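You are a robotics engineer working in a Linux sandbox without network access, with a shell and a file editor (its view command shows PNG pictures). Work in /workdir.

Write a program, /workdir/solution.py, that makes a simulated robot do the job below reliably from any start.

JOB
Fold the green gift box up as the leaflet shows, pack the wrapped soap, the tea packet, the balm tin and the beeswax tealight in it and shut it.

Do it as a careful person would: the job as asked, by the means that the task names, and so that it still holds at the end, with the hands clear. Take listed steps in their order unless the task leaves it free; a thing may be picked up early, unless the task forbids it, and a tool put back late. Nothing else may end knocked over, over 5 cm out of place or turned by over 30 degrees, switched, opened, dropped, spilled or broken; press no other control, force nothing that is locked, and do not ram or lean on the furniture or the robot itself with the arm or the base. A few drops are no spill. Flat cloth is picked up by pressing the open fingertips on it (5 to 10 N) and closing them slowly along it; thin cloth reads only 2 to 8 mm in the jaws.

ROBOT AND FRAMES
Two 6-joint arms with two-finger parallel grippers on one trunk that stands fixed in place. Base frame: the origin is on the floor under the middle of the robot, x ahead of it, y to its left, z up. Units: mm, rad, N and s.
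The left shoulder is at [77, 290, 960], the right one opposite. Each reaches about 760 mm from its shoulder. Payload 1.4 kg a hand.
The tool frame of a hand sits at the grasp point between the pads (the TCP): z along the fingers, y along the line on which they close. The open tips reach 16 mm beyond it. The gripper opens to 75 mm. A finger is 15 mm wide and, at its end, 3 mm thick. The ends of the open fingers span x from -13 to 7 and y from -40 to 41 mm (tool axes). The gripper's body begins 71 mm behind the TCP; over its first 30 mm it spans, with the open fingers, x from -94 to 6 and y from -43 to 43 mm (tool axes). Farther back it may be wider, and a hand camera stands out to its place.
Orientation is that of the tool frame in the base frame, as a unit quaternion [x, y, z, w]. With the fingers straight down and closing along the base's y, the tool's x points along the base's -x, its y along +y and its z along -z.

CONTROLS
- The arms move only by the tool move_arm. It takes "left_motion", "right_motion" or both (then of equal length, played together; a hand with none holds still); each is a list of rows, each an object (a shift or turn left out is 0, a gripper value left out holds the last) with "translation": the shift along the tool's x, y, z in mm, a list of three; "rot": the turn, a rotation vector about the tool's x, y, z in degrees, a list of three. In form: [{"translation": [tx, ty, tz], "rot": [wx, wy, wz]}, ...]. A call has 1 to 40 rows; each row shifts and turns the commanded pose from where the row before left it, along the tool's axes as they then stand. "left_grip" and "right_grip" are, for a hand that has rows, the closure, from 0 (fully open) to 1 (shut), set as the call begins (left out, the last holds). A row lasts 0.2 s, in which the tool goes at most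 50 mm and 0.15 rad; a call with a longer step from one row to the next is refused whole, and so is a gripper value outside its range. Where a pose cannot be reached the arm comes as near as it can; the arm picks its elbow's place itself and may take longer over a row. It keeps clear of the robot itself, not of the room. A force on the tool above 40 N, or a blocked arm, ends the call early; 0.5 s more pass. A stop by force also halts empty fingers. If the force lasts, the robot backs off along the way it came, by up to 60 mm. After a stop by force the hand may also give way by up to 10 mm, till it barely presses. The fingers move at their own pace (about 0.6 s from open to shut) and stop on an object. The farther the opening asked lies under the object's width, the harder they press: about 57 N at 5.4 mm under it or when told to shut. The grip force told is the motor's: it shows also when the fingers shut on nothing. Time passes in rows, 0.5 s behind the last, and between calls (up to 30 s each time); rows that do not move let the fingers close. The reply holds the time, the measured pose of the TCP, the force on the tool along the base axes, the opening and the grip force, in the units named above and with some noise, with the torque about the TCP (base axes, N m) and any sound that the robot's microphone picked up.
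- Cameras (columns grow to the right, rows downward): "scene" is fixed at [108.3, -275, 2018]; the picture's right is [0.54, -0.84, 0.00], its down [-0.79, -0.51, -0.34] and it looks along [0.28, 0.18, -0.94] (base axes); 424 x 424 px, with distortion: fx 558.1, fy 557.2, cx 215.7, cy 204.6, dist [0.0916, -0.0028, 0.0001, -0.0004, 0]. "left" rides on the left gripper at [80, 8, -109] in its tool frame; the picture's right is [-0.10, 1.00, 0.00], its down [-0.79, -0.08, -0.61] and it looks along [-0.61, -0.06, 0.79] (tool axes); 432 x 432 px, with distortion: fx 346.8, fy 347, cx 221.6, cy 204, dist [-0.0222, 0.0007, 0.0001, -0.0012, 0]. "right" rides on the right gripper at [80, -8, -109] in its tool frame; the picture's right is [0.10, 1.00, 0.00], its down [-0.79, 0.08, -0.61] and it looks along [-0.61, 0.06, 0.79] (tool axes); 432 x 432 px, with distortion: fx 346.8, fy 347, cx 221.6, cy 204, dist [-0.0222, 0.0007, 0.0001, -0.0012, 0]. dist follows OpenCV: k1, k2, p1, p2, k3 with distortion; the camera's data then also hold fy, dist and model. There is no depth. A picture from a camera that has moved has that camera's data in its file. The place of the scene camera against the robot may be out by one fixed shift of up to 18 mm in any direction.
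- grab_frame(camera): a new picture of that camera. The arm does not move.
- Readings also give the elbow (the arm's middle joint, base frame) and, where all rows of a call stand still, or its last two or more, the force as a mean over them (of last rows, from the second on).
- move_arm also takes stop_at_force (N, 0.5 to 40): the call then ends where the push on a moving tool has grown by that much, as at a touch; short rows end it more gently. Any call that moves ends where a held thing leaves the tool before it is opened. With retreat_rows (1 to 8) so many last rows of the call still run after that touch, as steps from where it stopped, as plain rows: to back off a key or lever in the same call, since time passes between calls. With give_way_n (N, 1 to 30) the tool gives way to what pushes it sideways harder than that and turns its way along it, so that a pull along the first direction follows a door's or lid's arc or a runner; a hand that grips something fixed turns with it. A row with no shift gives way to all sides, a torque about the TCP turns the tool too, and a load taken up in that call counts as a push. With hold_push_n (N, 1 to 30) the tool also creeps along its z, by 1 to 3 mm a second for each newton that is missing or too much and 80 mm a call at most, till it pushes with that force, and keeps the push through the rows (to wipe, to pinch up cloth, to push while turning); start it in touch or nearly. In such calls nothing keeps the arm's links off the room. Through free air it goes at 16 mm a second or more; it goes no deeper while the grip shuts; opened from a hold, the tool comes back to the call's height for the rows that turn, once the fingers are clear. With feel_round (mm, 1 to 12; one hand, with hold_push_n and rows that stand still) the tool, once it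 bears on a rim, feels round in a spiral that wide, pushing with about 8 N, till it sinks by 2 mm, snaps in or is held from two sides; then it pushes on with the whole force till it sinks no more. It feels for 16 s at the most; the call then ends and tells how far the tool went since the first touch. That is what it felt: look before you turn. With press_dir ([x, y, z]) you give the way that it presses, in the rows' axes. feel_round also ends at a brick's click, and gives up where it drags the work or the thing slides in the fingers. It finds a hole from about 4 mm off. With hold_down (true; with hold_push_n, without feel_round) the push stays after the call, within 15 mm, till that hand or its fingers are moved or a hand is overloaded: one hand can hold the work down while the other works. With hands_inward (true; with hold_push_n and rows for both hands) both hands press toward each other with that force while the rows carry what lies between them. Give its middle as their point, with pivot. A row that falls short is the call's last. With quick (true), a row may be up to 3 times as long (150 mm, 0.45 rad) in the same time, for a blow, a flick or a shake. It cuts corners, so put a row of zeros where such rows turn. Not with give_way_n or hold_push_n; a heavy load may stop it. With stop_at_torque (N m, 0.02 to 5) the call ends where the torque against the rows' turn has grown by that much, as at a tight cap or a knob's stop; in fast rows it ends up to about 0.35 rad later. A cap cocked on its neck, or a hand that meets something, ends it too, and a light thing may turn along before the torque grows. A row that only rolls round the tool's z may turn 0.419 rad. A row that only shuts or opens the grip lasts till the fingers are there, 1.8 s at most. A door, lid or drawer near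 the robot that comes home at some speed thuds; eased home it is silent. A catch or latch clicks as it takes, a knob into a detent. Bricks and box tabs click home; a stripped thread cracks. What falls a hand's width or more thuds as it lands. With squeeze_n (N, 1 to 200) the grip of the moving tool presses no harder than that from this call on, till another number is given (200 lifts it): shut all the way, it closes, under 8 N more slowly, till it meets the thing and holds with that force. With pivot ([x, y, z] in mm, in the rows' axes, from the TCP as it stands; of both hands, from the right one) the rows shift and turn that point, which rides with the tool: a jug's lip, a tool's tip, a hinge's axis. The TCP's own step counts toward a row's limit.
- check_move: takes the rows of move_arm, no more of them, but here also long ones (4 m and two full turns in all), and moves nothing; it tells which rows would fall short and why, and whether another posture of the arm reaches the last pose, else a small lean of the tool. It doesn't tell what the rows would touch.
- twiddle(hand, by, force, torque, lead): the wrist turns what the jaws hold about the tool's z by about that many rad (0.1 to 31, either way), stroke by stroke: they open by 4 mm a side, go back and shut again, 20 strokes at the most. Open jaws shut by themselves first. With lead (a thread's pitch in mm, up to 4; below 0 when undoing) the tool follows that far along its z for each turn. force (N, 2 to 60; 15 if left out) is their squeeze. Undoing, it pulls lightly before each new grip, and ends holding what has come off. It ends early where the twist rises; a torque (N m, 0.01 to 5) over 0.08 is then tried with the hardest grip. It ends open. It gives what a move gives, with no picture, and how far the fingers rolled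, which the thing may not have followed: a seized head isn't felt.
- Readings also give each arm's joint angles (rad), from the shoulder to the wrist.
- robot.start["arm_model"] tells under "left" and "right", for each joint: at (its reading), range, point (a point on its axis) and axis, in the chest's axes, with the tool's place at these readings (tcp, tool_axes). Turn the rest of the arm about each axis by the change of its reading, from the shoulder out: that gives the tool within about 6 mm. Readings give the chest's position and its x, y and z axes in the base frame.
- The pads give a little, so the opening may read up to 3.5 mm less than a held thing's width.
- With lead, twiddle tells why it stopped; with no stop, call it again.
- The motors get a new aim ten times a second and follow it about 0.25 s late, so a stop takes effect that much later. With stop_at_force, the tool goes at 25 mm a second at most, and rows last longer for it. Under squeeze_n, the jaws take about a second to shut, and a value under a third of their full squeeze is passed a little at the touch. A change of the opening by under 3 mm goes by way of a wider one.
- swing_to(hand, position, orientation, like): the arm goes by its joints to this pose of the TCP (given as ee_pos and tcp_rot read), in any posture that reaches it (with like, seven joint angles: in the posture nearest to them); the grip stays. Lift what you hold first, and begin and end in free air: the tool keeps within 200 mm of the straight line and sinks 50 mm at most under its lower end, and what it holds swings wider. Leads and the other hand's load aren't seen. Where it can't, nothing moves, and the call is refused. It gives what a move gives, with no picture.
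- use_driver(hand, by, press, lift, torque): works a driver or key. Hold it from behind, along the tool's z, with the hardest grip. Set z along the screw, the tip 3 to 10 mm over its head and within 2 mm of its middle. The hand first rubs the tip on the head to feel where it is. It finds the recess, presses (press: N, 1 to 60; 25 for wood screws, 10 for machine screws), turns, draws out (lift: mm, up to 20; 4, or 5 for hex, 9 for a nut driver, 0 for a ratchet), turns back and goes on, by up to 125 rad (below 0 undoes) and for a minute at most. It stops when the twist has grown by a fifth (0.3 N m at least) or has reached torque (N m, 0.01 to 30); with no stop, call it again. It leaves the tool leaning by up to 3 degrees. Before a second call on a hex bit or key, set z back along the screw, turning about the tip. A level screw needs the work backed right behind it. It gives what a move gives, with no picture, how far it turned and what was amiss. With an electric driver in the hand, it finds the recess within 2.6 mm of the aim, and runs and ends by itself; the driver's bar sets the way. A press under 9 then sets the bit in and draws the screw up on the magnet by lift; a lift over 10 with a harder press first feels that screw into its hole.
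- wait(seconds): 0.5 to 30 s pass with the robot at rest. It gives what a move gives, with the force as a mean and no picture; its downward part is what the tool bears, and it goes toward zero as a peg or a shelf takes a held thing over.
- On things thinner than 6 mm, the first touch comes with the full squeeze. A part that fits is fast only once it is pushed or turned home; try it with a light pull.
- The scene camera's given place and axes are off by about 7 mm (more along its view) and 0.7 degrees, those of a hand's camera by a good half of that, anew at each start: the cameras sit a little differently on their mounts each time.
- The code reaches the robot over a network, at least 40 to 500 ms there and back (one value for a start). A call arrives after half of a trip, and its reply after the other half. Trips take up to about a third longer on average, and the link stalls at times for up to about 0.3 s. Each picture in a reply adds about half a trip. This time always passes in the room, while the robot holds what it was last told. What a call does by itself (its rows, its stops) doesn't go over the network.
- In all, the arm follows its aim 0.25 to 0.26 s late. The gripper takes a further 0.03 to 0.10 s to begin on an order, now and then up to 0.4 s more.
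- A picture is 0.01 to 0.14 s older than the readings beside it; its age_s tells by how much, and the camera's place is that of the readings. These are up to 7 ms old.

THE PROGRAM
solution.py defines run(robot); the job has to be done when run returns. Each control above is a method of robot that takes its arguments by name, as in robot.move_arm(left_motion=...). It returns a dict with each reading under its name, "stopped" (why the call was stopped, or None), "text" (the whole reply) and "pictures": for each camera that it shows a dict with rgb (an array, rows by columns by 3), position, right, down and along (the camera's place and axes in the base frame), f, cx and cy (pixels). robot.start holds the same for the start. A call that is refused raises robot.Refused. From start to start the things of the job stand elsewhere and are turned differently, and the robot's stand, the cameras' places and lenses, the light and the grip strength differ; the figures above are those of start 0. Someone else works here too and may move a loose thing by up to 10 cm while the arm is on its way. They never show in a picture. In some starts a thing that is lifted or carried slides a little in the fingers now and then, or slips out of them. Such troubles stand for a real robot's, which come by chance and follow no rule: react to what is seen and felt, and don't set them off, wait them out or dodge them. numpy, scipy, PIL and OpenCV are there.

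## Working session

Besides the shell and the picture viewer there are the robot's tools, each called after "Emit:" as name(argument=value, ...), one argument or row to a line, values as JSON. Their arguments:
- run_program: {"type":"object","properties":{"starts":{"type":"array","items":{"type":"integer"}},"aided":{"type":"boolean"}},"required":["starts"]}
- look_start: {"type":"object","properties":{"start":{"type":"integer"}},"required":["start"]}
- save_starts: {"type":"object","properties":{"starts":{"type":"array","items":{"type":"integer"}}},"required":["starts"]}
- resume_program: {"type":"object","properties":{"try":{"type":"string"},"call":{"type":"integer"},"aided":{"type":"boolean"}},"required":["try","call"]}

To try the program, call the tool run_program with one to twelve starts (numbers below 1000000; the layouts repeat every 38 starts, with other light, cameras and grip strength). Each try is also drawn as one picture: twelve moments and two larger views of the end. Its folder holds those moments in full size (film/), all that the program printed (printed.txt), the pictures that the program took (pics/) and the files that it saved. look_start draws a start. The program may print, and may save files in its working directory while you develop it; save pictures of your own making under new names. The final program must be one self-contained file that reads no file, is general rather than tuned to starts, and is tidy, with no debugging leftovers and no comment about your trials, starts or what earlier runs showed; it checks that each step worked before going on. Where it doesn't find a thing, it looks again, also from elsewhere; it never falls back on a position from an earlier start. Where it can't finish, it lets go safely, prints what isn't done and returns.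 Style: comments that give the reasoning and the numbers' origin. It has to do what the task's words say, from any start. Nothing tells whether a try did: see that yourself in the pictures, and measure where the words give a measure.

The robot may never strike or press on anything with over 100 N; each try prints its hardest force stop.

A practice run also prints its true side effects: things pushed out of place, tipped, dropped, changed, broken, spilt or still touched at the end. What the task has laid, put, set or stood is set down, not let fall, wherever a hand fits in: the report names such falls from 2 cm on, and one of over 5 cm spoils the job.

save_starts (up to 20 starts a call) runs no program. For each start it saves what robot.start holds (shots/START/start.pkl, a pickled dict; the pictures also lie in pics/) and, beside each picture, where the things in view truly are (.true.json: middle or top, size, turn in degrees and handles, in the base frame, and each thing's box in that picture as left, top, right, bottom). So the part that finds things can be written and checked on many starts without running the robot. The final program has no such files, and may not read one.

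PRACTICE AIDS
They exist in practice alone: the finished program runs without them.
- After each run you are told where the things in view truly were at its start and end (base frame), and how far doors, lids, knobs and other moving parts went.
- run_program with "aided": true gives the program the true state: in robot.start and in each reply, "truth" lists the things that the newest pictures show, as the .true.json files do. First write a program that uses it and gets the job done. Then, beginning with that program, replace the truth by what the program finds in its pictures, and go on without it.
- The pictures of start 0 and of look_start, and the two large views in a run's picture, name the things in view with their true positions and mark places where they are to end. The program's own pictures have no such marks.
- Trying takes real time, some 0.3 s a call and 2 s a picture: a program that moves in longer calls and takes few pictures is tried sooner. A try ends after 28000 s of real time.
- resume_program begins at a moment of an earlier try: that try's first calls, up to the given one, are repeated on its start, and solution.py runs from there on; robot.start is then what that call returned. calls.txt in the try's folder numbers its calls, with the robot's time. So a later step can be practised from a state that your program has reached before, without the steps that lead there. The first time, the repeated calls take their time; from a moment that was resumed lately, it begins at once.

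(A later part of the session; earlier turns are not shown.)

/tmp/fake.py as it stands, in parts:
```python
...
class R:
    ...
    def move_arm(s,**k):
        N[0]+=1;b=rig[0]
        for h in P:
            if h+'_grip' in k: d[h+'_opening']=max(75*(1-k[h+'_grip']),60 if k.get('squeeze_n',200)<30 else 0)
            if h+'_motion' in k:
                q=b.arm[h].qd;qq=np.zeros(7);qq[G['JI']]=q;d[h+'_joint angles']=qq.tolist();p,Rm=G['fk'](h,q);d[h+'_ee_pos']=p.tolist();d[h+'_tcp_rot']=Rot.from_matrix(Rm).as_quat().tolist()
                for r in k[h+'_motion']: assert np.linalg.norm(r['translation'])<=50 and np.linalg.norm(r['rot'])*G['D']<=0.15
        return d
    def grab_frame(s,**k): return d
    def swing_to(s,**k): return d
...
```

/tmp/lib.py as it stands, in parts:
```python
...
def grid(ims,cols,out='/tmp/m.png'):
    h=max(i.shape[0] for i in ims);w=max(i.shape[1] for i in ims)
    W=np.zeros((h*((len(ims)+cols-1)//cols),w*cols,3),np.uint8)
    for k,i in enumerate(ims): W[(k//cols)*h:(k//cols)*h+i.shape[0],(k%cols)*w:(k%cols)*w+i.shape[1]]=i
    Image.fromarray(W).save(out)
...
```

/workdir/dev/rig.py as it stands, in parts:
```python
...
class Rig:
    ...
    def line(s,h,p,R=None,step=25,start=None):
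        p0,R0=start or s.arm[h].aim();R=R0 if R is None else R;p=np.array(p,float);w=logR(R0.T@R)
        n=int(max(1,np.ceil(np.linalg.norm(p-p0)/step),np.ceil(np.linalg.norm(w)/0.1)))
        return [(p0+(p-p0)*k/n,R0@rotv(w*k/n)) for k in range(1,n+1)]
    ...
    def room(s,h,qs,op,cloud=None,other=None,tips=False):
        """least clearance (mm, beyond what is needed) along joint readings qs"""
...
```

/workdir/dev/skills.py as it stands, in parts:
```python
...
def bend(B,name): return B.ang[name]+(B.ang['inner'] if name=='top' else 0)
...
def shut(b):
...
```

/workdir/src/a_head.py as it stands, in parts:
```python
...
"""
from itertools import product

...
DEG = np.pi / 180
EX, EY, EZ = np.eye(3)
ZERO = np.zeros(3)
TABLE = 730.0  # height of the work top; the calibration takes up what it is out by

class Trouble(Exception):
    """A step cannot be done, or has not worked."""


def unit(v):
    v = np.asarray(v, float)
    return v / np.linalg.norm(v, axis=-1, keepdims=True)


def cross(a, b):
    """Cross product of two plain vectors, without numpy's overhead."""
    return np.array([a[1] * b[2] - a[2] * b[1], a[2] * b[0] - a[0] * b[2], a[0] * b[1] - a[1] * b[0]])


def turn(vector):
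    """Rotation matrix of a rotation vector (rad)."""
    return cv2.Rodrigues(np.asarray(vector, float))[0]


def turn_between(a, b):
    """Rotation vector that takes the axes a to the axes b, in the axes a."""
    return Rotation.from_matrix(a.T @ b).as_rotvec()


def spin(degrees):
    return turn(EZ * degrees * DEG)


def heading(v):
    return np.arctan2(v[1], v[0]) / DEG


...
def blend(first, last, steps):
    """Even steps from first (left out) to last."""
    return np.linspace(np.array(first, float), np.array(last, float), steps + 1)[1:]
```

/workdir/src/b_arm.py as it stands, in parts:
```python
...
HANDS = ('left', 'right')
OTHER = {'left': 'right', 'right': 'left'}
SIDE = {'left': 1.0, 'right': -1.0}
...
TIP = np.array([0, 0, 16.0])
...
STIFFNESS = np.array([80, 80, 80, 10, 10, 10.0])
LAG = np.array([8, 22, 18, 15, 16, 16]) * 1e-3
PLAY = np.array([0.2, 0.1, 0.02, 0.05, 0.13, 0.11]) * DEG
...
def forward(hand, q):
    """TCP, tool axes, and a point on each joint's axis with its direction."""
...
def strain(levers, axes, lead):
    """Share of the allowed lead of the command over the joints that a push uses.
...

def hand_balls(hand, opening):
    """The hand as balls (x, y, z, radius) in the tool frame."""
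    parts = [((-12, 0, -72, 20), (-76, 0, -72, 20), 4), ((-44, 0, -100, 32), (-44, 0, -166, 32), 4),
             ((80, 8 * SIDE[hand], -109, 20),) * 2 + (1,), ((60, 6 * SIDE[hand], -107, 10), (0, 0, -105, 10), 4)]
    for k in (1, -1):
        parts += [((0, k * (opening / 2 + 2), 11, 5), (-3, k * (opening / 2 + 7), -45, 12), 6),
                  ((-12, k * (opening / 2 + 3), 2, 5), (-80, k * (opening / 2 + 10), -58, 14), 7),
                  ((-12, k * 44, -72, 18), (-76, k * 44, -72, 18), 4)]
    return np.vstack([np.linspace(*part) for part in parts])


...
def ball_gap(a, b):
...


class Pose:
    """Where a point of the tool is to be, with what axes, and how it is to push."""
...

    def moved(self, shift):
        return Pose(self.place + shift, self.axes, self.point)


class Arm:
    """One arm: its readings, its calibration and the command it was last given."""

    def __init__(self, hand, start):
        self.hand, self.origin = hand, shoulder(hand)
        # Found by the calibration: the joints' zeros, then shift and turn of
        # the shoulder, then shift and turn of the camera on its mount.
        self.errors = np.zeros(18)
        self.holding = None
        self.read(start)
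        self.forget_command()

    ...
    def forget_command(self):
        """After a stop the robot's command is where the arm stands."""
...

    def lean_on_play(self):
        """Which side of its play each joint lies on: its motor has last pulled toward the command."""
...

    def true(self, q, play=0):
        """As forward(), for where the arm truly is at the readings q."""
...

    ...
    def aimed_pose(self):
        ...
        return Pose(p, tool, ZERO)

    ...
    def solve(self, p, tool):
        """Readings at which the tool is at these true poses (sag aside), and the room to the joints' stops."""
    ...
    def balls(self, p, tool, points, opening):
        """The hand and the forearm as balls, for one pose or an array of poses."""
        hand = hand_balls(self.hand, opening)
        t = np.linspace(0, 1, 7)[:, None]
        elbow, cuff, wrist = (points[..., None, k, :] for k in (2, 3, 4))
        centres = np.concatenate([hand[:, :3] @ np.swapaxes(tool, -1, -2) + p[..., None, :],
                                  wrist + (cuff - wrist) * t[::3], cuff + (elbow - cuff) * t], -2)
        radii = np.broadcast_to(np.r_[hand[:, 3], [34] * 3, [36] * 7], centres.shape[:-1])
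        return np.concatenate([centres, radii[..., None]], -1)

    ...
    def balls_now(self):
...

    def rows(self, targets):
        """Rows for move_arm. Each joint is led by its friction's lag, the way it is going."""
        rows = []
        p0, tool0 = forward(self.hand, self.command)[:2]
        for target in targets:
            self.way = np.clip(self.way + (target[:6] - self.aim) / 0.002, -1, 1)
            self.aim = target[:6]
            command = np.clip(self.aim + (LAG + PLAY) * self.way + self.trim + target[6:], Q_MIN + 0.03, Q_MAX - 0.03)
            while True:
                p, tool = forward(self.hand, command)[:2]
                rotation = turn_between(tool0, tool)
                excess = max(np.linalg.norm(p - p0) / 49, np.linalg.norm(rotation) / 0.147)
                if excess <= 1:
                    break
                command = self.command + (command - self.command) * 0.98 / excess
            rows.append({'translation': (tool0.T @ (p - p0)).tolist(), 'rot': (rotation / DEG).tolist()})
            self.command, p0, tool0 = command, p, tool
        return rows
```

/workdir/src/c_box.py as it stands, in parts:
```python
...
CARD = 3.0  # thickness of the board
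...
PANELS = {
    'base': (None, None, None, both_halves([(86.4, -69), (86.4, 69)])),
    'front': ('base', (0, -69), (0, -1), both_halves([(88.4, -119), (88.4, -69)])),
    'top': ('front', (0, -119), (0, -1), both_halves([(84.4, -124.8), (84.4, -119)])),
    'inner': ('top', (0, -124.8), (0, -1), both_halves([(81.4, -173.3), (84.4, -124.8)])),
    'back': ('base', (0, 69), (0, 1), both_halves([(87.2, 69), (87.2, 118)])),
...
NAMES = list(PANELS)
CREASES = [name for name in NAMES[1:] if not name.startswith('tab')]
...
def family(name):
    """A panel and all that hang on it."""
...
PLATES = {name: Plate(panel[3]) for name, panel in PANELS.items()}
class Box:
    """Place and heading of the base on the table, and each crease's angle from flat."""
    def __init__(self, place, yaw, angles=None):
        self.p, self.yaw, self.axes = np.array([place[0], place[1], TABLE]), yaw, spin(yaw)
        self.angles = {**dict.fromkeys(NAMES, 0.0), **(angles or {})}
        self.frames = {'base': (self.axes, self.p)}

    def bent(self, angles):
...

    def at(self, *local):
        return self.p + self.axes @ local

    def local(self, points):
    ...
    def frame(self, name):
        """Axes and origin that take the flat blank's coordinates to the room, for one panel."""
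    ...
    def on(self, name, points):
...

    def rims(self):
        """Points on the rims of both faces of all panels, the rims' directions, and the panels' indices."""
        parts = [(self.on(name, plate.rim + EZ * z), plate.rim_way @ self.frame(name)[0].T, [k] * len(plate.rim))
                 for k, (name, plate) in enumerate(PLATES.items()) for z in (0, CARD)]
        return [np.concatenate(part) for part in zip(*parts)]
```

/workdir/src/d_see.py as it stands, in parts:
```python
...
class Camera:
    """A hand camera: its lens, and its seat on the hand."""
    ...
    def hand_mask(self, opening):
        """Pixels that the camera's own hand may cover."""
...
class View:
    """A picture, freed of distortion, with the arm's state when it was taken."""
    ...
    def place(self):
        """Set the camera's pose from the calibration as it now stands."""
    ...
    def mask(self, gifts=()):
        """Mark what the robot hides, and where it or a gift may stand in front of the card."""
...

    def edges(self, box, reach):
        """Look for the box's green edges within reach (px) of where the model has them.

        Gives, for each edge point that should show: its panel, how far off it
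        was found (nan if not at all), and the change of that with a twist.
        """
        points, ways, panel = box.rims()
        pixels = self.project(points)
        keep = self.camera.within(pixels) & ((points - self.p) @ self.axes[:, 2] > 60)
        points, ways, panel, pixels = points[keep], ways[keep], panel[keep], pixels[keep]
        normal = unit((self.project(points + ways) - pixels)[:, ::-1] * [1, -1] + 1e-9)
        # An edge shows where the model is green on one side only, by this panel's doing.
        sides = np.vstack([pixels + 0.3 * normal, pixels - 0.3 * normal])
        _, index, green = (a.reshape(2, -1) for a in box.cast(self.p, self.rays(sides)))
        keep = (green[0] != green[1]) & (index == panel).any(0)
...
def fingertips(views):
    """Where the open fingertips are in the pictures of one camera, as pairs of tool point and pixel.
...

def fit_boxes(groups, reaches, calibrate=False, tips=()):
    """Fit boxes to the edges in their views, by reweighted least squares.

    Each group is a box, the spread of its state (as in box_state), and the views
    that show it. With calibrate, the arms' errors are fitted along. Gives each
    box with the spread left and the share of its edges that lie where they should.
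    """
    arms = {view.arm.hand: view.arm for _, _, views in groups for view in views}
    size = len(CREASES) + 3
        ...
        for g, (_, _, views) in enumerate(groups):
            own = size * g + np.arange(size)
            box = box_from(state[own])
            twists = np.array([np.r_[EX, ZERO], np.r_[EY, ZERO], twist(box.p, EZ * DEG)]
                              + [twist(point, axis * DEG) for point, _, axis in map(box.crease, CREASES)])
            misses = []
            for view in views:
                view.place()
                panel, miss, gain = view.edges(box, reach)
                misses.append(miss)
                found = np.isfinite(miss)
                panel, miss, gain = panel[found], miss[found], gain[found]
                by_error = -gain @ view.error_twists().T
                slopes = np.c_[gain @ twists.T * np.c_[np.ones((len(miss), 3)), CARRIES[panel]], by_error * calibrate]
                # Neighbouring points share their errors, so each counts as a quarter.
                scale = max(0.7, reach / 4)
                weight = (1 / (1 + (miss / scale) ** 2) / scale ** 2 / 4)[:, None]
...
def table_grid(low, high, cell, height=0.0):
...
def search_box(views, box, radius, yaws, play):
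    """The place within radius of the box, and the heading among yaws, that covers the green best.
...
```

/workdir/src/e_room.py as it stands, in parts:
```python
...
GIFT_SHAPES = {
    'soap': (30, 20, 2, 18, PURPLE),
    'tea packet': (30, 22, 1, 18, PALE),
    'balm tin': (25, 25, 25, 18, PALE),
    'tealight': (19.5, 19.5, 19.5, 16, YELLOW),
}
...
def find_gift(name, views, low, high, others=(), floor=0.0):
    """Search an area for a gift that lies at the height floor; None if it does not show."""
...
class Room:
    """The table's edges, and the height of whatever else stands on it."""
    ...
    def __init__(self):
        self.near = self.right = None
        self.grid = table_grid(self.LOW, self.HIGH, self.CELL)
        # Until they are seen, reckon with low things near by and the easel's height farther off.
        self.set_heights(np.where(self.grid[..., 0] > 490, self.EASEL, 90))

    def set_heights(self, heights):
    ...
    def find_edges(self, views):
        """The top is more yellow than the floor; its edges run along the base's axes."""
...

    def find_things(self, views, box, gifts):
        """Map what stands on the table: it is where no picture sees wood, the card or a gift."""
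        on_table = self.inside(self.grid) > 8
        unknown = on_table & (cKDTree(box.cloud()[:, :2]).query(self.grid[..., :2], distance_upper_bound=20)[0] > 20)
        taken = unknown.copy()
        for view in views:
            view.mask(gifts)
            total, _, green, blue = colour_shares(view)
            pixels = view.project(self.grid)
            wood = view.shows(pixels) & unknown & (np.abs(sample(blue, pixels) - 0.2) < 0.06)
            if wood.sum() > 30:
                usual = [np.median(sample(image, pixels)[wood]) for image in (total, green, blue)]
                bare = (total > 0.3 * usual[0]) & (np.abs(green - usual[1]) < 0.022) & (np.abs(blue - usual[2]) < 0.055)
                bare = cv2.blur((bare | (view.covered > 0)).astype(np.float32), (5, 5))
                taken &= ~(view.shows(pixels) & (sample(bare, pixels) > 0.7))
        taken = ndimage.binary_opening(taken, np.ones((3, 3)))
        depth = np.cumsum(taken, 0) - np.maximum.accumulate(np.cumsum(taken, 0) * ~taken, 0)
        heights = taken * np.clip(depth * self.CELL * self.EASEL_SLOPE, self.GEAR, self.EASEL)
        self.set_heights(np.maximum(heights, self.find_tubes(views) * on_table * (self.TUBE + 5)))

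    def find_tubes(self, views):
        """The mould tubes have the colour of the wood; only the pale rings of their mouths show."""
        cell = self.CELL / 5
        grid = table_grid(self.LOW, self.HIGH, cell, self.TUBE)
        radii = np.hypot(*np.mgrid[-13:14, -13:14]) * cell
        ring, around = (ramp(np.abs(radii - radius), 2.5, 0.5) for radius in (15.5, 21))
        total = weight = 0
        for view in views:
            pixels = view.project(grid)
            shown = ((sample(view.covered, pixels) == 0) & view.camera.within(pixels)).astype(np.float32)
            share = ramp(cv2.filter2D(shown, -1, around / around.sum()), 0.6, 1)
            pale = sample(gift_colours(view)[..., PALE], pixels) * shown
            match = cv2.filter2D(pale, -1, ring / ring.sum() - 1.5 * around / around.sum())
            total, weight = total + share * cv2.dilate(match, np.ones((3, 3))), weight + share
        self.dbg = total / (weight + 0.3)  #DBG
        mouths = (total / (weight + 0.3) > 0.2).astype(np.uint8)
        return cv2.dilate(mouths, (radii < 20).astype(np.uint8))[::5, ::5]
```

```bash
cd /workdir; python3 - <<'E'
import re
s=open('src/b_arm.py').read()
s=s.replace('''    def moved(self, shift):
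        return Pose(self.place + shift, self.axes, self.point)
''','''    def moved(self, shift):
        return Pose(self.place + shift, self.axes, self.point)

    def within(self, frame):
        """This pose in the room, when it is given in the frame of a box or a gift."""
        (_, force), *more = [(point, frame.axes @ force) for point, force in self.pushes]
        return Pose(frame.p + frame.axes @ self.place, frame.axes @ self.axes, self.point, force, *more)

    def line_to(self, goal, step):
        """Poses from here to the goal, no more than step mm and 0.1 rad apart."""
        rotation = turn_between(self.axes, goal.axes)
        count = int(max(np.linalg.norm(goal.p - self.p) / step, np.linalg.norm(rotation) / 0.1) + 1)
        return [Pose(self.p + (goal.p - self.p) * f, self.axes @ turn(rotation * f), ZERO) for f in blend(0, 1, count)]
''')
s=s.replace('''        self.holding = None
''','''        self.load = np.zeros((0, 3))  # corners of what the hand carries, tool frame
''')
s=s.replace('''    def rows(self, targets):''','''    def correct(self, target):
        """Trim the command so that joints which have stuck short of the target get there."""
        error = target[:6] - self.q - PLAY * self.lean_on_play()
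        stuck = np.abs(error) > 0.003
        lead = self.command - self.q - target[6:]
        self.aim, self.way = target[:6], np.where(stuck, np.sign(error), self.way)
        wanted = self.q + target[6:] + lead - np.clip(lead, -LAG, LAG) + 0.8 * error + LAG * self.way
        self.trim = np.where(stuck, wanted, self.command) - self.aim - target[6:] - (LAG + PLAY) * self.way

    def joint_line(self, start, goal):
        """Targets along a straight line of the joints, as fast as rows may go, easing in at the end."""
        poses = [forward(self.hand, q)[:2] for q in np.linspace(start, goal, 9)]
        pace = max(max(np.linalg.norm(a[0] - b[0]) / 40, np.linalg.norm(turn_between(a[1], b[1])) / 0.125)
                   for a, b in zip(poses, poses[1:]))
        count = int(8 * pace) + 1
        return [np.r_[start + (goal - start) * k / (count + 0.4), np.zeros(6)]
                for k in [*range(1, count + 1), count + 0.3, count + 0.4]]

    def rows(self, targets):''')
s=s.replace('''def hand_balls(hand, opening):''','''def strongest_press(place, points, axes):
    """The hardest that the arm can press down at a place of its tool (N); takes arrays too."""
    levers = np.cross(axes, place[..., None, :] - points)
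    return 1 / strain(levers, axes, levers[..., 2] / 1000 / STIFFNESS)


@cache
def hand_balls(hand, opening):''')
s=s.replace("hand = hand_balls(self.hand, opening)","hand = hand_balls(self.hand, round(opening))")
open('src/b_arm.py','w').write(s)
s=open('src/a_head.py').read()
s=s.replace("from itertools import product","from collections import Counter, namedtuple\nfrom functools import cache\nfrom itertools import product")
s=s.replace('''class Trouble(Exception):
    """A step cannot be done, or has not worked."""
''','''class Trouble(Exception):
    """A step cannot be done, or has not worked."""


class Stopped(Trouble):
    """The robot has ended a move early."""
''')
open('src/a_head.py','w').write(s)
s=open('src/c_box.py').read()
s=s.replace("self.p, self.yaw, self.axes = np.array([place[0], place[1], TABLE]), yaw, spin(yaw)","self.p, self.yaw, self.axes = np.array([*place, TABLE][:3], float), yaw, spin(yaw)")
s=s.replace('''    def rims(self):
        """Points on the rims of both faces of all panels, the rims' directions, and the panels' indices."""
        parts = [(self.on(name, plate.rim + EZ * z), plate.rim_way @ self.frame(name)[0].T, [k] * len(plate.rim))
                 for k, (name, plate) in enumerate(PLATES.items()) for z in (0, CARD)]
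''','''    def corners(self, names=NAMES):
        return np.vstack([self.on(name, PLATES[name].corners) for name in names])

    def rims(self, names):
        """Points on the rims of both faces of some panels, the rims' directions, and the panels' indices."""
        parts = [(self.on(name, plate.rim + EZ * z), plate.rim_way @ self.frame(name)[0].T, [k] * len(plate.rim))
                 for k, (name, plate) in enumerate(PLATES.items()) if name in names for z in (0, CARD)]
''')
open('src/c_box.py','w').write(s)
s=open('src/d_see.py').read()
s=s.replace("def edges(self, box, reach):","def edges(self, box, reach, names=NAMES):").replace("box.rims()","box.rims(names)")
s=s.replace("def fit_boxes(groups, reaches, calibrate=False, tips=()):","def fit_boxes(groups, reaches, calibrate=False, tips=(), names=NAMES):").replace("view.edges(box, reach)","view.edges(box, reach, names)")
s=s.replace("found\n\n\n\n#","found\n\n\n#")
s+='''

def scan_crease(views, box, name):
    """Try a crease at all angles, and keep the one at which its panel's edges show best."""
    # The wall's top is too narrow to show, so it is judged by the inner wall, and folds first.
    shown = 'inner' if name == 'top' else name
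    length = np.ptp(PLATES[shown].corners @ [*PANELS[shown][2], 0])
    best = (-np.inf, box)
    for angle in np.arange(-50 if 'ear' in name else -5, 190 if name == 'top' else 130, 200 / length):
        trial = box.bent({'top': min(angle, 90), 'inner': max(angle - 90, 0)} if name == 'top' else {name: angle})
        miss = np.concatenate([view.edges(trial, 3, [shown])[1] for view in views])
        score = np.nansum(1.6 - (miss / 3.5) ** 2) - 0.6 * len(miss) - 0.05 * abs(angle - box.bend(name))
        best = max(best, (score, trial), key=lambda entry: entry[0])
    return best[1]


def measure_box(views, guess, unsure):
    """Fit the box to views, from a guess in which the creases `unsure` (parents first) may be far off."""
    loose = [kin for name in unsure for kin in family(name)]
    spread = np.r_[8, 8, 3, [3] * len(CREASES)]
    for view in views:
        view.slack = np.zeros(6)
    box = fit_boxes([(guess, spread, views)], (18, 12, 7, 4), names=[n for n in NAMES if n not in loose])[0][0]
    for name in unsure:
        box = scan_crease(views, box, name)
    spread[3:] += 7 * np.isin(CREASES, loose)
    return fit_boxes([(box, spread, views)], (6, 4, 3, 3))[0]
'''
open('src/d_see.py','w').write(s)
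s=open('src/c_box.py').read()
s=s.replace('''    def at(self, *local):''','''    def bend(self, name):
        """A crease's angle; the two creases at the wall's top count as one."""
        return self.angles[name] + self.angles['inner'] * (name == 'top')

    def at(self, *local):''')
open('src/c_box.py','w').write(s)
s=open('src/e_room.py').read()
s=s.replace("(weight + 0.3) > 0.2)","(weight + 0.3) > 0.27)")
s=s.replace('''        # Until they are seen, reckon with low things near by and the easel's height farther off.
        self.set_heights(np.where(self.grid[..., 0] > 490, self.EASEL, 90))
''','''        self.assume(490)

    def assume(self, reach):
        """Until they are seen, reckon with low things up to x = reach, and the easel's height beyond."""
        self.set_heights(np.where(self.grid[..., 0] > reach, self.EASEL, self.TUBE))
''')
open('src/e_room.py','w').write(s)
E
cat > src/f_rig.py <<'E'

# ---------------------------------------------------------------- moving

JAWS = 75.0  # the gripper's widest opening
ROOM_FRAME = Box(ZERO, 0)


def pointing_down(lean, toward=0, roll=0):
    """Tool axes with the fingers down, and then swung out by lean toward a heading."""
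    return spin(toward) @ turn(EY * (180 - lean) * DEG) @ spin(roll)


HOME = {hand: Pose([290, 330 * SIDE[hand], 960], pointing_down(5), ZERO) for hand in HANDS}


def gift_gaps(balls, gift):
    return (gift.distance(balls[..., :3]) - balls[..., 3] - 3).min(-1)


class Rig:
    """The robot, and what is known of the things before it."""

    def __init__(self, robot):
        self.robot, self.reply = robot, robot.start
        self.arms = {hand: Arm(hand, robot.start) for hand in HANDS}
        self.cameras = {hand: Camera(self.arms[hand], robot.start['pictures'][hand]) for hand in HANDS}
        self.room, self.box, self.gifts = Room(), None, {}
        self.tried = Counter()  # how often each step, and each way of doing one, has been tried

    def read(self, reply):
        self.reply = reply
        for arm in self.arms.values():
            arm.read(reply)

    def run(self, targets, openings=None, **options):
        """Play joint targets on one arm or both; the shorter list waits at its end."""
        count = max(map(len, targets.values()))
        for first in range(0, count, 40):
            orders = {hand + '_grip': 1 - width / JAWS for hand, width in (openings or {}).items() if not first}
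            for hand, path in targets.items():
                path = path + path[-1:] * (count - len(path))
                orders[hand + '_motion'] = self.arms[hand].rows(path[first:first + 40])
            try:
                self.read(self.robot.move_arm(**orders, **options))
            except self.robot.Refused as refusal:
                self.recover_commands(targets)
                raise Trouble(refusal) from None
            if self.reply['stopped']:
                for arm in self.arms.values():
                    arm.forget_command()
                raise Stopped(self.reply['stopped'].split(';')[0])
            if 'out of reach' in self.reply['text']:
                self.recover_commands(targets)
                raise Trouble('the robot cut a move short')

    def recover_commands(self, hands):
        """Rows that were cut short leave the command unknown; a swing to where the hand is sets it anew."""
        for hand in hands:
            self.arms[hand].forget_command()
            try:
                self.read(self.robot.swing_to(hand=hand, position=self.reply[hand + '_ee_pos'],
                                              orientation=self.reply[hand + '_tcp_rot'],
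                                              like=self.reply[hand + '_joint angles']))
            except self.robot.Refused:
                pass

    def snap(self, hand):
        picture = self.robot.grab_frame(camera=hand)['pictures'][hand]
        view = View(self.cameras[hand], picture, self.arms[OTHER[hand]].balls_now())
        view.mask(self.gifts.values())
        return view

    def clearance(self, balls, gifts, cloud=None, touching=False):
        """Room to spare (mm) between an arm and all but the other arm, for one set of balls or an array of sets.

        The stand fills x < 160, |y| < 420, z < 860; it and the mapped things are given 12 mm.
        """
        centres, radii = balls[..., :3], balls[..., 3]
        beyond = np.stack([centres[..., 0] - 160, np.abs(centres[..., 1]) - 420, centres[..., 2] - 860], -1)
        gaps = np.minimum(np.linalg.norm(np.maximum(beyond, 0), axis=-1), self.room.distance(centres)) - 12
        low = centres[..., 2] - TABLE - 3
        if cloud is not None:
            low = np.minimum(low, cloud.query(centres, distance_upper_bound=90)[0] - 2)
        gaps = (np.minimum(gaps, np.where(touching, np.inf, low)) - radii).min(-1)
        return np.min([gaps] + [gift_gaps(balls, gift) for gift in gifts], 0)

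    def route(self, hand, goal, opening):
        """Targets that take a hand to a pose through free air, and its balls along them."""
        arm = self.arms[hand]
        cloud = self.box and cKDTree(self.box.cloud())
        start, end, home = arm.aim, arm.target(goal)[:6], arm.target(HOME[hand])[:6]

        def raised(q, lift):
            p, tool = arm.true(q)[:2]
            for back in (0, 30, 60, 100):
                above, slack = arm.solve(p + EZ * lift + unit((arm.origin - p) * [1, 1, 0]) * back, tool)[:2]
                if slack > 0.08:
                    return above
            return q

        def balls_at(q):
            p, tool, points, _ = arm.true(q)
            return np.vstack([arm.balls(p, tool, points, opening), np.c_[p + arm.load @ tool.T, [2] * len(arm.load)]])

        best = (-np.inf,)
        for stops in ([], *([raised(start, lift), raised(end, lift)] for lift in (30, 70, 140, 220)),
                      [raised(start, 90), home, raised(end, 90)], [home]):
            corners = [start, *stops, end]
            path = [target for a, b in zip(corners, corners[1:]) for target in arm.joint_line(a, b)]
            joints = [start] + [target[:6] for target in path]
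            balls = np.array([balls_at(start)] + [balls_at(q) for a, b in zip(joints, joints[1:]) for q in blend(a, b, 2)])
            gaps = self.clearance(balls, self.gifts.values(), cloud)
            wanted = min(gaps[0], gaps[-1], 18) - 2
            if gaps.min() > best[0] + 2:
                best = gaps.min(), path, balls[::2]
            if gaps.min() >= wanted:
                break
        if best[0] < min(wanted, 0) - 4:
            raise Trouble('no free way for the %s hand' % hand)
        return best[1:]

    def travel(self, goals, openings=None, detour=True):
        """Take one hand or both to poses: at once if they keep clear of each other, else in turn."""
        openings = openings or {}
        paths, balls = {}, {hand: [arm.balls_now()] for hand, arm in self.arms.items()}
        for hand, goal in goals.items():
            paths[hand], balls[hand] = self.route(hand, goal, max(self.arms[hand].opening, openings.get(hand, 0)))
        wanted = min(35, *(ball_gap(balls['left'][k], balls['right'][k]) - 3 for k in (0, -1)))
        for first in (None, *goals):
            wait = {hand: len(paths[first]) * (hand != first) if first else 0 for hand in HANDS}
            moments = range(sum(map(len, paths.values())) + 1)
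            gap = min(ball_gap(*(balls[hand][np.clip(k - wait[hand], 0, len(balls[hand]) - 1)] for hand in HANDS))
                      for k in moments)
            if gap >= max(wanted, 15):
                for hand in goals:
                    self.arms[hand].trim[:] = 0
                return self.run({hand: [np.r_[self.arms[hand].aim, np.zeros(6)]] * wait[hand] + path
                                 for hand, path in paths.items()}, openings)
        if not detour:
            raise Trouble("the hands are in each other's way")
        self.travel(HOME, detour=False)
        self.travel(goals, openings, detour=False)

    def let_go(self):
        """Ease the fingers open, and draw low hands back the way they point."""
        low = {hand: arm.pose() for hand, arm in self.arms.items() if arm.where(TIP)[2] < TABLE + 130}
        for distance in (0, 70):
            targets = {}
            for hand, pose in low.items():
                arm = self.arms[hand]
                arm.trim[:] = 0
                back = unit(EZ - pose.axes[:, 2]) * distance
                targets[hand] = [arm.target(pose.moved(back * f)) for f in blend(0, 1, 6)]
            widths = {hand: min(self.arms[hand].opening + 14, JAWS) for hand in low if self.arms[hand].opening > 1}
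            try:
                if targets:
                    self.run(targets, None if distance else widths, squeeze_n=200)
            except Trouble:
                pass  # a stop has taken the strain off as well


class Hand:
    """An arm that is given poses, and tells places, in the frame of the thing it works on."""

    def __init__(self, rig, name, frame=ROOM_FRAME):
        self.rig, self.name, self.arm, self.frame = rig, name, rig.arms[name], frame

    def target(self, pose):
        return self.arm.target(pose.within(self.frame))

    def where(self, point):
        return (self.arm.where(point) - self.frame.p) @ self.frame.axes

    def play(self, poses, opening=None, **options):
        play_together({self: poses}, None if opening is None else {self.name: opening}, **options)

    def glide(self, goal, step=12):
        """Go to a pose in a straight line."""
        poses = self.arm.aimed_pose().line_to(goal.within(self.frame), step)
        self.rig.run({self.name: [self.arm.target(pose) for pose in poses]})

    def settle(self, goal, tolerance=1.5, tries=3):
        settle_together({self: goal}, tolerance, tries)

    def untrim(self):
        self.arm.trim[:] = 0


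def play_together(poses, openings=None, **options):
    targets = {hand.name: [hand.target(pose) for pose in path] for hand, path in poses.items()}
    next(iter(poses)).rig.run(targets, openings, **options)


def settle_together(goals, tolerance, tries):
    """Friction leaves the joints short of their aim; nudge them until the fingertips are within tolerance (mm)."""
    for _ in range(tries):
        moves = {}
        for hand, goal in goals.items():
            twisted = np.linalg.norm(turn_between(hand.arm.pose().axes, hand.frame.axes @ goal.axes)) > 0.015
            if twisted or np.linalg.norm(hand.where(TIP) - goal.p - goal.axes @ TIP) > tolerance:
                hand.arm.correct(hand.target(goal))
                moves[hand] = [goal] * 2
        if not moves:
            return
        play_together(moves)
E
cat > src/g_look.py <<'E'

# ---------------------------------------------------------------- looking

def viewpoint(rig, hand, points, opening, distances, dislike, other):
    """The pose from which a hand's camera shows most of some points, with the other arm's balls at `other`.

    dislike gives a cost from the distance, the line of sight and the tool's axes.
    """
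    arm, camera = rig.arms[hand], rig.cameras[hand]
    seat, seat_axes = camera.seat()
    sights = [(0, 0)] + list(product(range(0, 360, 30), (15, 30, 45, 55)))
    table = np.array([(distance, toward, 180 - tilt, roll) for distance in distances
                      for toward, tilt in sights for roll in range(0, 360, 20)], float)
    aimed = Rotation.from_euler('ZYZ', table[:, 1:], degrees=True).as_matrix()
    # The fingers fill the picture's lower middle, so the camera aims a little above them.
    axes = aimed @ turn(EX * (-9 if opening else -14) * DEG)
    eye, tool = points.mean(0) - aimed[..., 2] * table[:, :1], axes @ seat_axes.T
    p = eye - tool @ seat
    _, slack, joints, _ = arm.solve(p, tool)
    keep = slack > 0.1
    table, aimed, axes, eye, tool, p, slack, joints = (a[keep] for a in (table, aimed, axes, eye, tool, p, slack, joints))
    balls = arm.balls(p, tool, joints, opening)
    margin = np.minimum(rig.clearance(balls, rig.gifts.values(), rig.box and cKDTree(rig.box.cloud())) - 20, (slack - 0.1) * 120)
    pixels = camera.pixels((points - eye[:, None]) @ axes)
    seen = camera.within(pixels)
    columns, rows = (pixels * seen[..., None]).astype(int).transpose(2, 0, 1)
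    seen &= camera.hand_mask(opening)[rows, columns] == 0
    value = 40 * seen.mean(1) + np.minimum(margin, 10) - dislike(table[:, 0], aimed[..., 2], tool)
    best = (-np.inf, None)
    for k in np.argsort(-value):
        if value[k] <= best[0]:
            break
        if margin[k] > 0 and ball_gap(balls[k], other) > 55:
            rays, offsets = unit(points - eye[k]), other[:, :3] - eye[k]
            aside = (offsets ** 2).sum(1) - np.maximum(rays @ offsets.T, 0) ** 2
            hidden = seen[k] & (aside < (other[:, 3] + 20) ** 2).any(1)
            best = max(best, (value[k] - 40 * hidden.mean(), k))
    if best[1] is None:
        return None, None
    return Pose(p[best[1]], tool[best[1]], ZERO), balls[best[1]]


def tilt_of(sight):
    return np.arccos(np.clip(-sight[..., 2], -1, 1)) / DEG


def look(rig, points, distances, tilt, stereo=True):
    """Take a picture with each hand of its points, from about that tilt, both at once. The fingers are shut."""
    goals, sights = {}, []
    balls = {hand: rig.arms[hand].balls_at(rig.arms[hand].target(HOME[hand])[:6], 0) for hand in HANDS}
    for hand in points:
        def dislike(distance, sight, tool):
            # Each hand keeps to its own side, and two lines of sight tell most when 50 degrees apart.
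            cost = 0.04 * (distance - distances[0]) + 0.25 * np.abs(tilt_of(sight) - tilt) + 12 * np.maximum(SIDE[hand] * sight[:, 1] + 0.2, 0)
            return cost + sum(0.25 * np.maximum(50 - np.arccos(np.clip(sight @ before, -1, 1)) / DEG, 0) for before in sights)

        pose, there = viewpoint(rig, hand, points[hand], 0, distances, dislike, balls[OTHER[hand]])
        if pose:
            goals[hand], balls[hand] = pose, there
            sights += [unit(points[hand].mean(0) - pose.p - pose.axes @ rig.cameras[hand].seat()[0])] * stereo
    rig.travel({**HOME, **goals}, dict.fromkeys(goals, 0))
    return [rig.snap(hand) for hand in goals]


def patch(x, y, half):
    """Points over a square of the table."""
    return table_grid((x - half, y - half), (x + half + 1, y + half + 1), half / 3).reshape(-1, 3)


def survey(rig, shift):
    """Pictures of all the table that the arms can reach, in overlapping squares."""
    views = []
    for left, right in (((400, 380), (380, -380)), ((600, 330), (580, -330)), ((580, 130), (380, -130)), ((380, 130), (580, -130))):
        squares = {'left': patch(*left, 140) + shift, 'right': patch(*right, 140) + shift}
        views += look(rig, squares, (450, 520), 10, stereo=False)
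    return views


def calibration_views(rig, hand):
    """Six pictures of the blank with the fingers open, from postures as unlike as may be."""
    rig.travel({OTHER[hand]: HOME[OTHER[hand]]})
    outline, views = rig.box.corners(), []
    for y, nearest in ((60, 420), (-40, 320), (170, 320), (60, 330), (0, 280), (130, 280)):
        def dislike(distance, sight, tool):
            alike = [np.arccos(np.clip(((tool * view.tool).sum((1, 2)) - 1) / 2, -1, 1)) / DEG for view in views]
            return 0.08 * (distance - nearest) + 0.4 * np.maximum(tilt_of(sight) - 35, 0) - 0.4 * np.min(alike + [0 * distance + 50], 0)

        points = outline[np.abs(rig.box.local(outline)[:, 1] - y) < 190]
        pose, _ = viewpoint(rig, hand, points, JAWS, nearest + np.array([0, 70, 150, 250]), dislike,
                            rig.arms[OTHER[hand]].balls_now())
        if pose:
            rig.travel({hand: pose}, {hand: JAWS})
            views.append(rig.snap(hand))
    return views


def get_bearings(rig):
    """Find the blank, calibrate the arms on it, and map the table and the gifts."""
    spread = np.r_[30, 30, 5, [1] * len(CREASES)]
    for shift in (ZERO, np.array([-50, 60, 0]), np.array([50, -60, 0])):
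        wide = survey(rig, shift)
        rig.box, area = search_box(wide, Box([450, -100], 0), 400, range(0, 360, 10), 30)
        dbg('coarse', rig.box.p, rig.box.yaw, int(area))  #DBG
        if area < 40000:  # under half of the blank
            continue
        rig.room.assume(rig.box.p[0] + 140)
        close = {hand: calibration_views(rig, hand) for hand in HANDS[::-1]}
        views = wide + close['right'] + close['left']
        (box, _, share), = fit_boxes([(rig.box, spread, views)], (40, 40, 30, 30, 20, 15, 10, 6, 4, 3, 3), True)
        for view in views:
            view.mask()
        tips = [tip for own in close.values() if own for tip in fingertips(own)]
        (rig.box, _, share), = fit_boxes([(box, spread, views)], (4, 3, 3), True, tips)
        dbg('calibrated %.2f' % share, len(views), len(tips), 'tips')  #DBG
        if share > 0.65:  # a sound fit has 0.8 to 0.9 of its edges in place
            break
        for arm in rig.arms.values():
            arm.errors = np.zeros(18)
    else:
        raise Trouble('the flat box was not found')
    rig.box = Box(rig.box.p, rig.box.yaw)
    rig.room.find_edges(views)
    for name in GIFT_SHAPES:
        note_gift(rig, name, views)
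    rig.room.find_things(views, wide, rig.box, rig.gifts.values())
    missing = [name for name in GIFT_SHAPES if name not in rig.gifts]
    for name in missing:
        seek_gift(rig, name)
    if missing:
        rig.room.find_things(views, wide, rig.box, rig.gifts.values())


def note_gift(rig, name, views, middle=None, reach=0):
    """Search views for a gift, about a place or all over the table, and note where it lies."""
    low, high = (rig.room.near, rig.room.right), (780, 560)
    if middle is not None:
        low, high = np.maximum(middle[:2] - reach, low), middle[:2] + reach
    gift = find_gift(name, views, low, high, rig.gifts.values(), 0 if middle is None else middle[2] - TABLE)
    dbg('gift', name, find_gift.score, gift and gift.p, gift and round(gift.yaw))  #DBG
    if gift:
        rig.gifts[name] = gift
    return gift


def seek_gift(rig, name, last=None):
    """Look for a gift about where it last was, and then all over the table."""
    rig.gifts.pop(name, None)
    if last is not None:
        for half in (90, 150):
            if note_gift(rig, name, look(rig, dict.fromkeys(HANDS, patch(*last[:2], half)), (330, 400, 470), 10), last, half + 30):
                return
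    for shift in ([40, 50, 0], [-60, -40, 0]):
        if note_gift(rig, name, survey(rig, np.array(shift))):
            return
    raise Trouble('the %s was not found' % name)


def check_box(rig, expected=None):
    """Look at the box and fit it anew. The creases in `expected` have been worked, and should have those angles."""
    expected = expected or {}
    guess, views = rig.box.bent(expected), []
    moved = [kin for name in expected for kin in family(name)]
    for nearest, tilt in ((330, 35), (440, 20), (380, 45)):
        points = np.vstack([guess.corners()] + [guess.corners([name]) for name in moved] * 3)
        views = views[-2:] + look(rig, dict.fromkeys(HANDS, points), (nearest, nearest + 70, nearest + 150), tilt)
        if not views:
            continue
        box, spread, share = measure_box(views, guess, list(expected))
        if share < 0.55:
            # Someone may have moved it, by up to 10 cm.
            found = search_box(views, guess, 150, guess.yaw + np.arange(-48, 49, 6), 0)[0]
            box, spread, share = max((box, spread, share), measure_box(views, found, list(expected)), key=lambda fit: fit[2])
        dbg_box(rig, box, spread, share)  #DBG
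        if share > 0.45:
            guess = box
            if all(spread[3 + CREASES.index(name)] < 3 for name in expected if name != 'top'):
                break
    if share <= 0.45:
        raise Trouble('the box does not look as it should')
    rig.box = box
    return views


def confirm_box(rig, hand):
    """Just before touching the box, see that it is still there, and take this arm's own word for where."""
    spread = np.r_[3, 3, 1, [2] * len(CREASES)]
    view = rig.snap(hand)
    (box, left, share), = fit_boxes([(rig.box, spread, [view])], (14, 8, 5, 4))
    dbg('  confirm %.2f' % share, rig.box.local(box.p), '%.1f' % (box.yaw - rig.box.yaw), len(view.edges(box, 4)[0]))  #DBG
    if share < 0.3 and len(view.edges(box, 4)[0]) > 25:
        raise Trouble('the box has been moved')
    rig.box = Box(box.p, box.yaw, rig.box.angles)
E
python3 - <<'E'
s=open('/workdir/src/e_room.py').read()
s=s.replace("def find_things(self, views, box, gifts):","def find_things(self, views, from_above, box, gifts):").replace("self.find_tubes(views)","self.find_tubes(from_above)")
open('/workdir/src/e_room.py','w').write(s)
E
grep -h "box \[" runs/02[5-9]_start19/printed.txt runs/03[0-9]_start19/printed.txt | cut -c1-150 | awk '!s[$0]++' | head -50
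```

```text
8 box [ 389. -161.] 9.0 0 
28 box [ 373. -162.] 8.0 0 side+ 12
47 box [ 354. -161.] 6.0 0 side+ 18
69 box [ 309. -153.] -5.0 0 side+ 19
8 box [ 402. -166.] 9.0 0 
29 box [ 405. -166.] 9.0 0 side+ 7
48 box [ 406. -166.] 9.0 0 side+ 13
68 box [ 404. -167.] 8.0 0 side+ 76
87 box [ 402. -168.] 8.0 0 side+ 76 side- 8
105 box [ 399. -169.] 8.0 0 side+ 76 side- 15
128 box [ 399. -169.] 8.0 0 side+ 76 side- 84 fear- -11 bear- -11
148 box [ 397. -168.] 7.0 0 side+ 74 fear+ 56 side- 84 fear- -11 bear- -11
167 box [ 404. -145.] 9.0 0 side+ 69 fear+ 56 side- 84 fear- 3 bear- -11
187 box [ 402. -149.] 8.0 0 side+ 76 fear+ 56 bear+ 50 side- 84 fear- 3 bear- -11
205 box [ 458. -151.] 20.0 0 side+ 76 fear+ 56 bear+ 50 side- 84 fear- 3 bear- 7
128 box [ 398. -169.] 8.0 0 side+ 75 side- 86 fear- -19 bear- -19
152 box [ 398. -169.] 8.0 0 side+ 76 fear+ 85 side- 86 fear- -19 bear- -19
173 box [ 398. -169.] 8.0 0 side+ 76 fear+ 85 side- 86 fear- 85 bear- -19
193 box [ 407. -168.] 10.0 0 side+ 75 fear+ 85 bear+ 82 side- 86 fear- 85 bear- -19
213 box [ 407. -168.] 10.0 0 side+ 75 fear+ 85 bear+ 82 side- 87 fear- 85 bear- 79
213 box [ 398. -169.] 8.0 0 side+ 76 fear+ 85 bear+ 86 side- 87 fear- 85 bear- 77
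231 box [ 398. -170.] 8.0 0 side+ 76 fear+ 85 bear+ 86 side- 87 fear- 84 bear- 77
249 box [ 398. -171.] 8.0 0 side+ 76 fear+ 85 bear+ 86 side- 87 fear- 84 bear- 77
267 box [ 398. -171.] 8.0 0 side+ 76 fear+ 85 bear+ 86 side- 87 fear- 84 bear- 77
288 box [ 399. -171.] 8.0 0 top 89 side+ 74 fear+ 85 bear+ 86 side- 85 fear- 85 bear- 77
308 box [ 399. -173.] 8.0 0 front 11 top 89 side+ 74 fear+ 85 bear+ 85 side- 85 fear- 84 bear- 77
332 box [ 395. -176.] 9.0 28 front 32 top 105 inner 6 back 16 lid 4 side+ 76 fear+ 86 bear+ 85 side- 85 fear- 85 bear- 77
308 box [ 400. -174.] 7.0 0 side+ 76 fear+ 85 bear+ 85 side- 86 fear- 84 bear- 77
326 box [ 401. -174.] 7.0 0 side+ 76 fear+ 85 bear+ 85 side- 86 fear- 84 bear- 77
344 box [ 401. -174.] 7.0 0 top 2 side+ 76 fear+ 85 bear+ 85 side- 86 fear- 84 bear- 77
360 box [ 401. -174.] 7.0 0 top 3 side+ 76 fear+ 85 bear+ 85 side- 86 fear- 84 bear- 77
385 box [ 400. -123.] 5.0 0 front 5 top 40 side+ 76 fear+ 84 bear+ 85 side- 86 fear- 84 bear- 76
401 box [ 423. -120.] 9.0 0 front 2 top 13 side+ 76 fear+ 84 bear+ 85 side- 86 fear- 84 bear- 76
416 box [ 444. -116.] 13.0 0 front 2 top 13 side+ 75 fear+ 84 bear+ 85 side- 86 fear- 84 bear- 76
432 box [ 452. -117.] 15.0 0 front 2 top 13 side+ 75 fear+ 84 bear+ 85 side- 86 fear- 84 bear- 76
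450 box [ 452. -117.] 15.0 0 front 2 top 13 side+ 75 fear+ 84 bear+ 85 side- 86 fear- 84 bear- 76
476 box [ 465. -116.] 24.0 0 front 2 top 13 side+ 75 fear+ 84 bear+ 85 side- 83 fear- 67 bear- 76
243 box [ 399. -168.] 8.0 0 top 88 side+ 74 fear+ 85 bear+ 86 side- 84 fear- 85 bear- 77
267 box [ 398. -166.] 8.0 0 front 51 top 71 side+ 75 fear+ 85 bear+ 86 side- 84 fear- 85 bear- 77
290 box [ 400. -158.] 9.0 0 front 52 top 89 side+ 76 fear+ 85 bear+ 85 side- 87 fear- 85 bear- 77
267 box [ 398. -165.] 8.0 0 front 51 top 71 side+ 75 fear+ 85 bear+ 86 side- 84 fear- 85 bear- 77
304 box [ 404. -165.] 9.0 0 front 89 top 85 inner 94 side+ 89 fear+ 90 bear+ 85 side- 90 fear- 85 bear- 77
304 box [ 404. -165.] 9.0 0 front 89 top 85 inner 94 side+ 89 fear+ 90 bear+ 85 side- 90 fear- 90 bear- 77
348 box [ 409. -155.] 18.0 0 front 89 top 85 inner 94 side+ 89 fear+ 90 bear+ 85 side- 90 fear- 90 bear- 77
391 box [ 409. -154.] 19.0 0 front 89 top 85 inner 94 side+ 89 fear+ 90 bear+ 85 side- 90 fear- 90 bear- 77
332 box [ 390. -169.] 10.0 0 front 89 top 85 inner 94 side+ 89 fear+ 90 bear+ 85 wing+ 27 side- 90 fear- 90 bear- 77
357 box [ 365. -185.] 26.0 0 front 89 top 85 inner 94 side+ 89 fear+ 90 bear+ 85 wing+ 25 side- 90 fear- 90 bear- 77
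346 box [ 404. -164.] 9.0 0 front 89 top 85 inner 94 side+ 89 fear+ 90 bear+ 85 side- 90 fear- 90 bear- 77
389 box [ 404. -164.] 9.0 0 front 89 top 85 inner 94 side+ 89 fear+ 90 bear+ 85 side- 90 fear- 90 bear- 77
323 box [ 406. -164.] 9.0 0 front 89 top 85 inner 94 side+ 89 fear+ 90 bear+ 85 wing+ 12 side- 90 fear- 90 bear- 77
```

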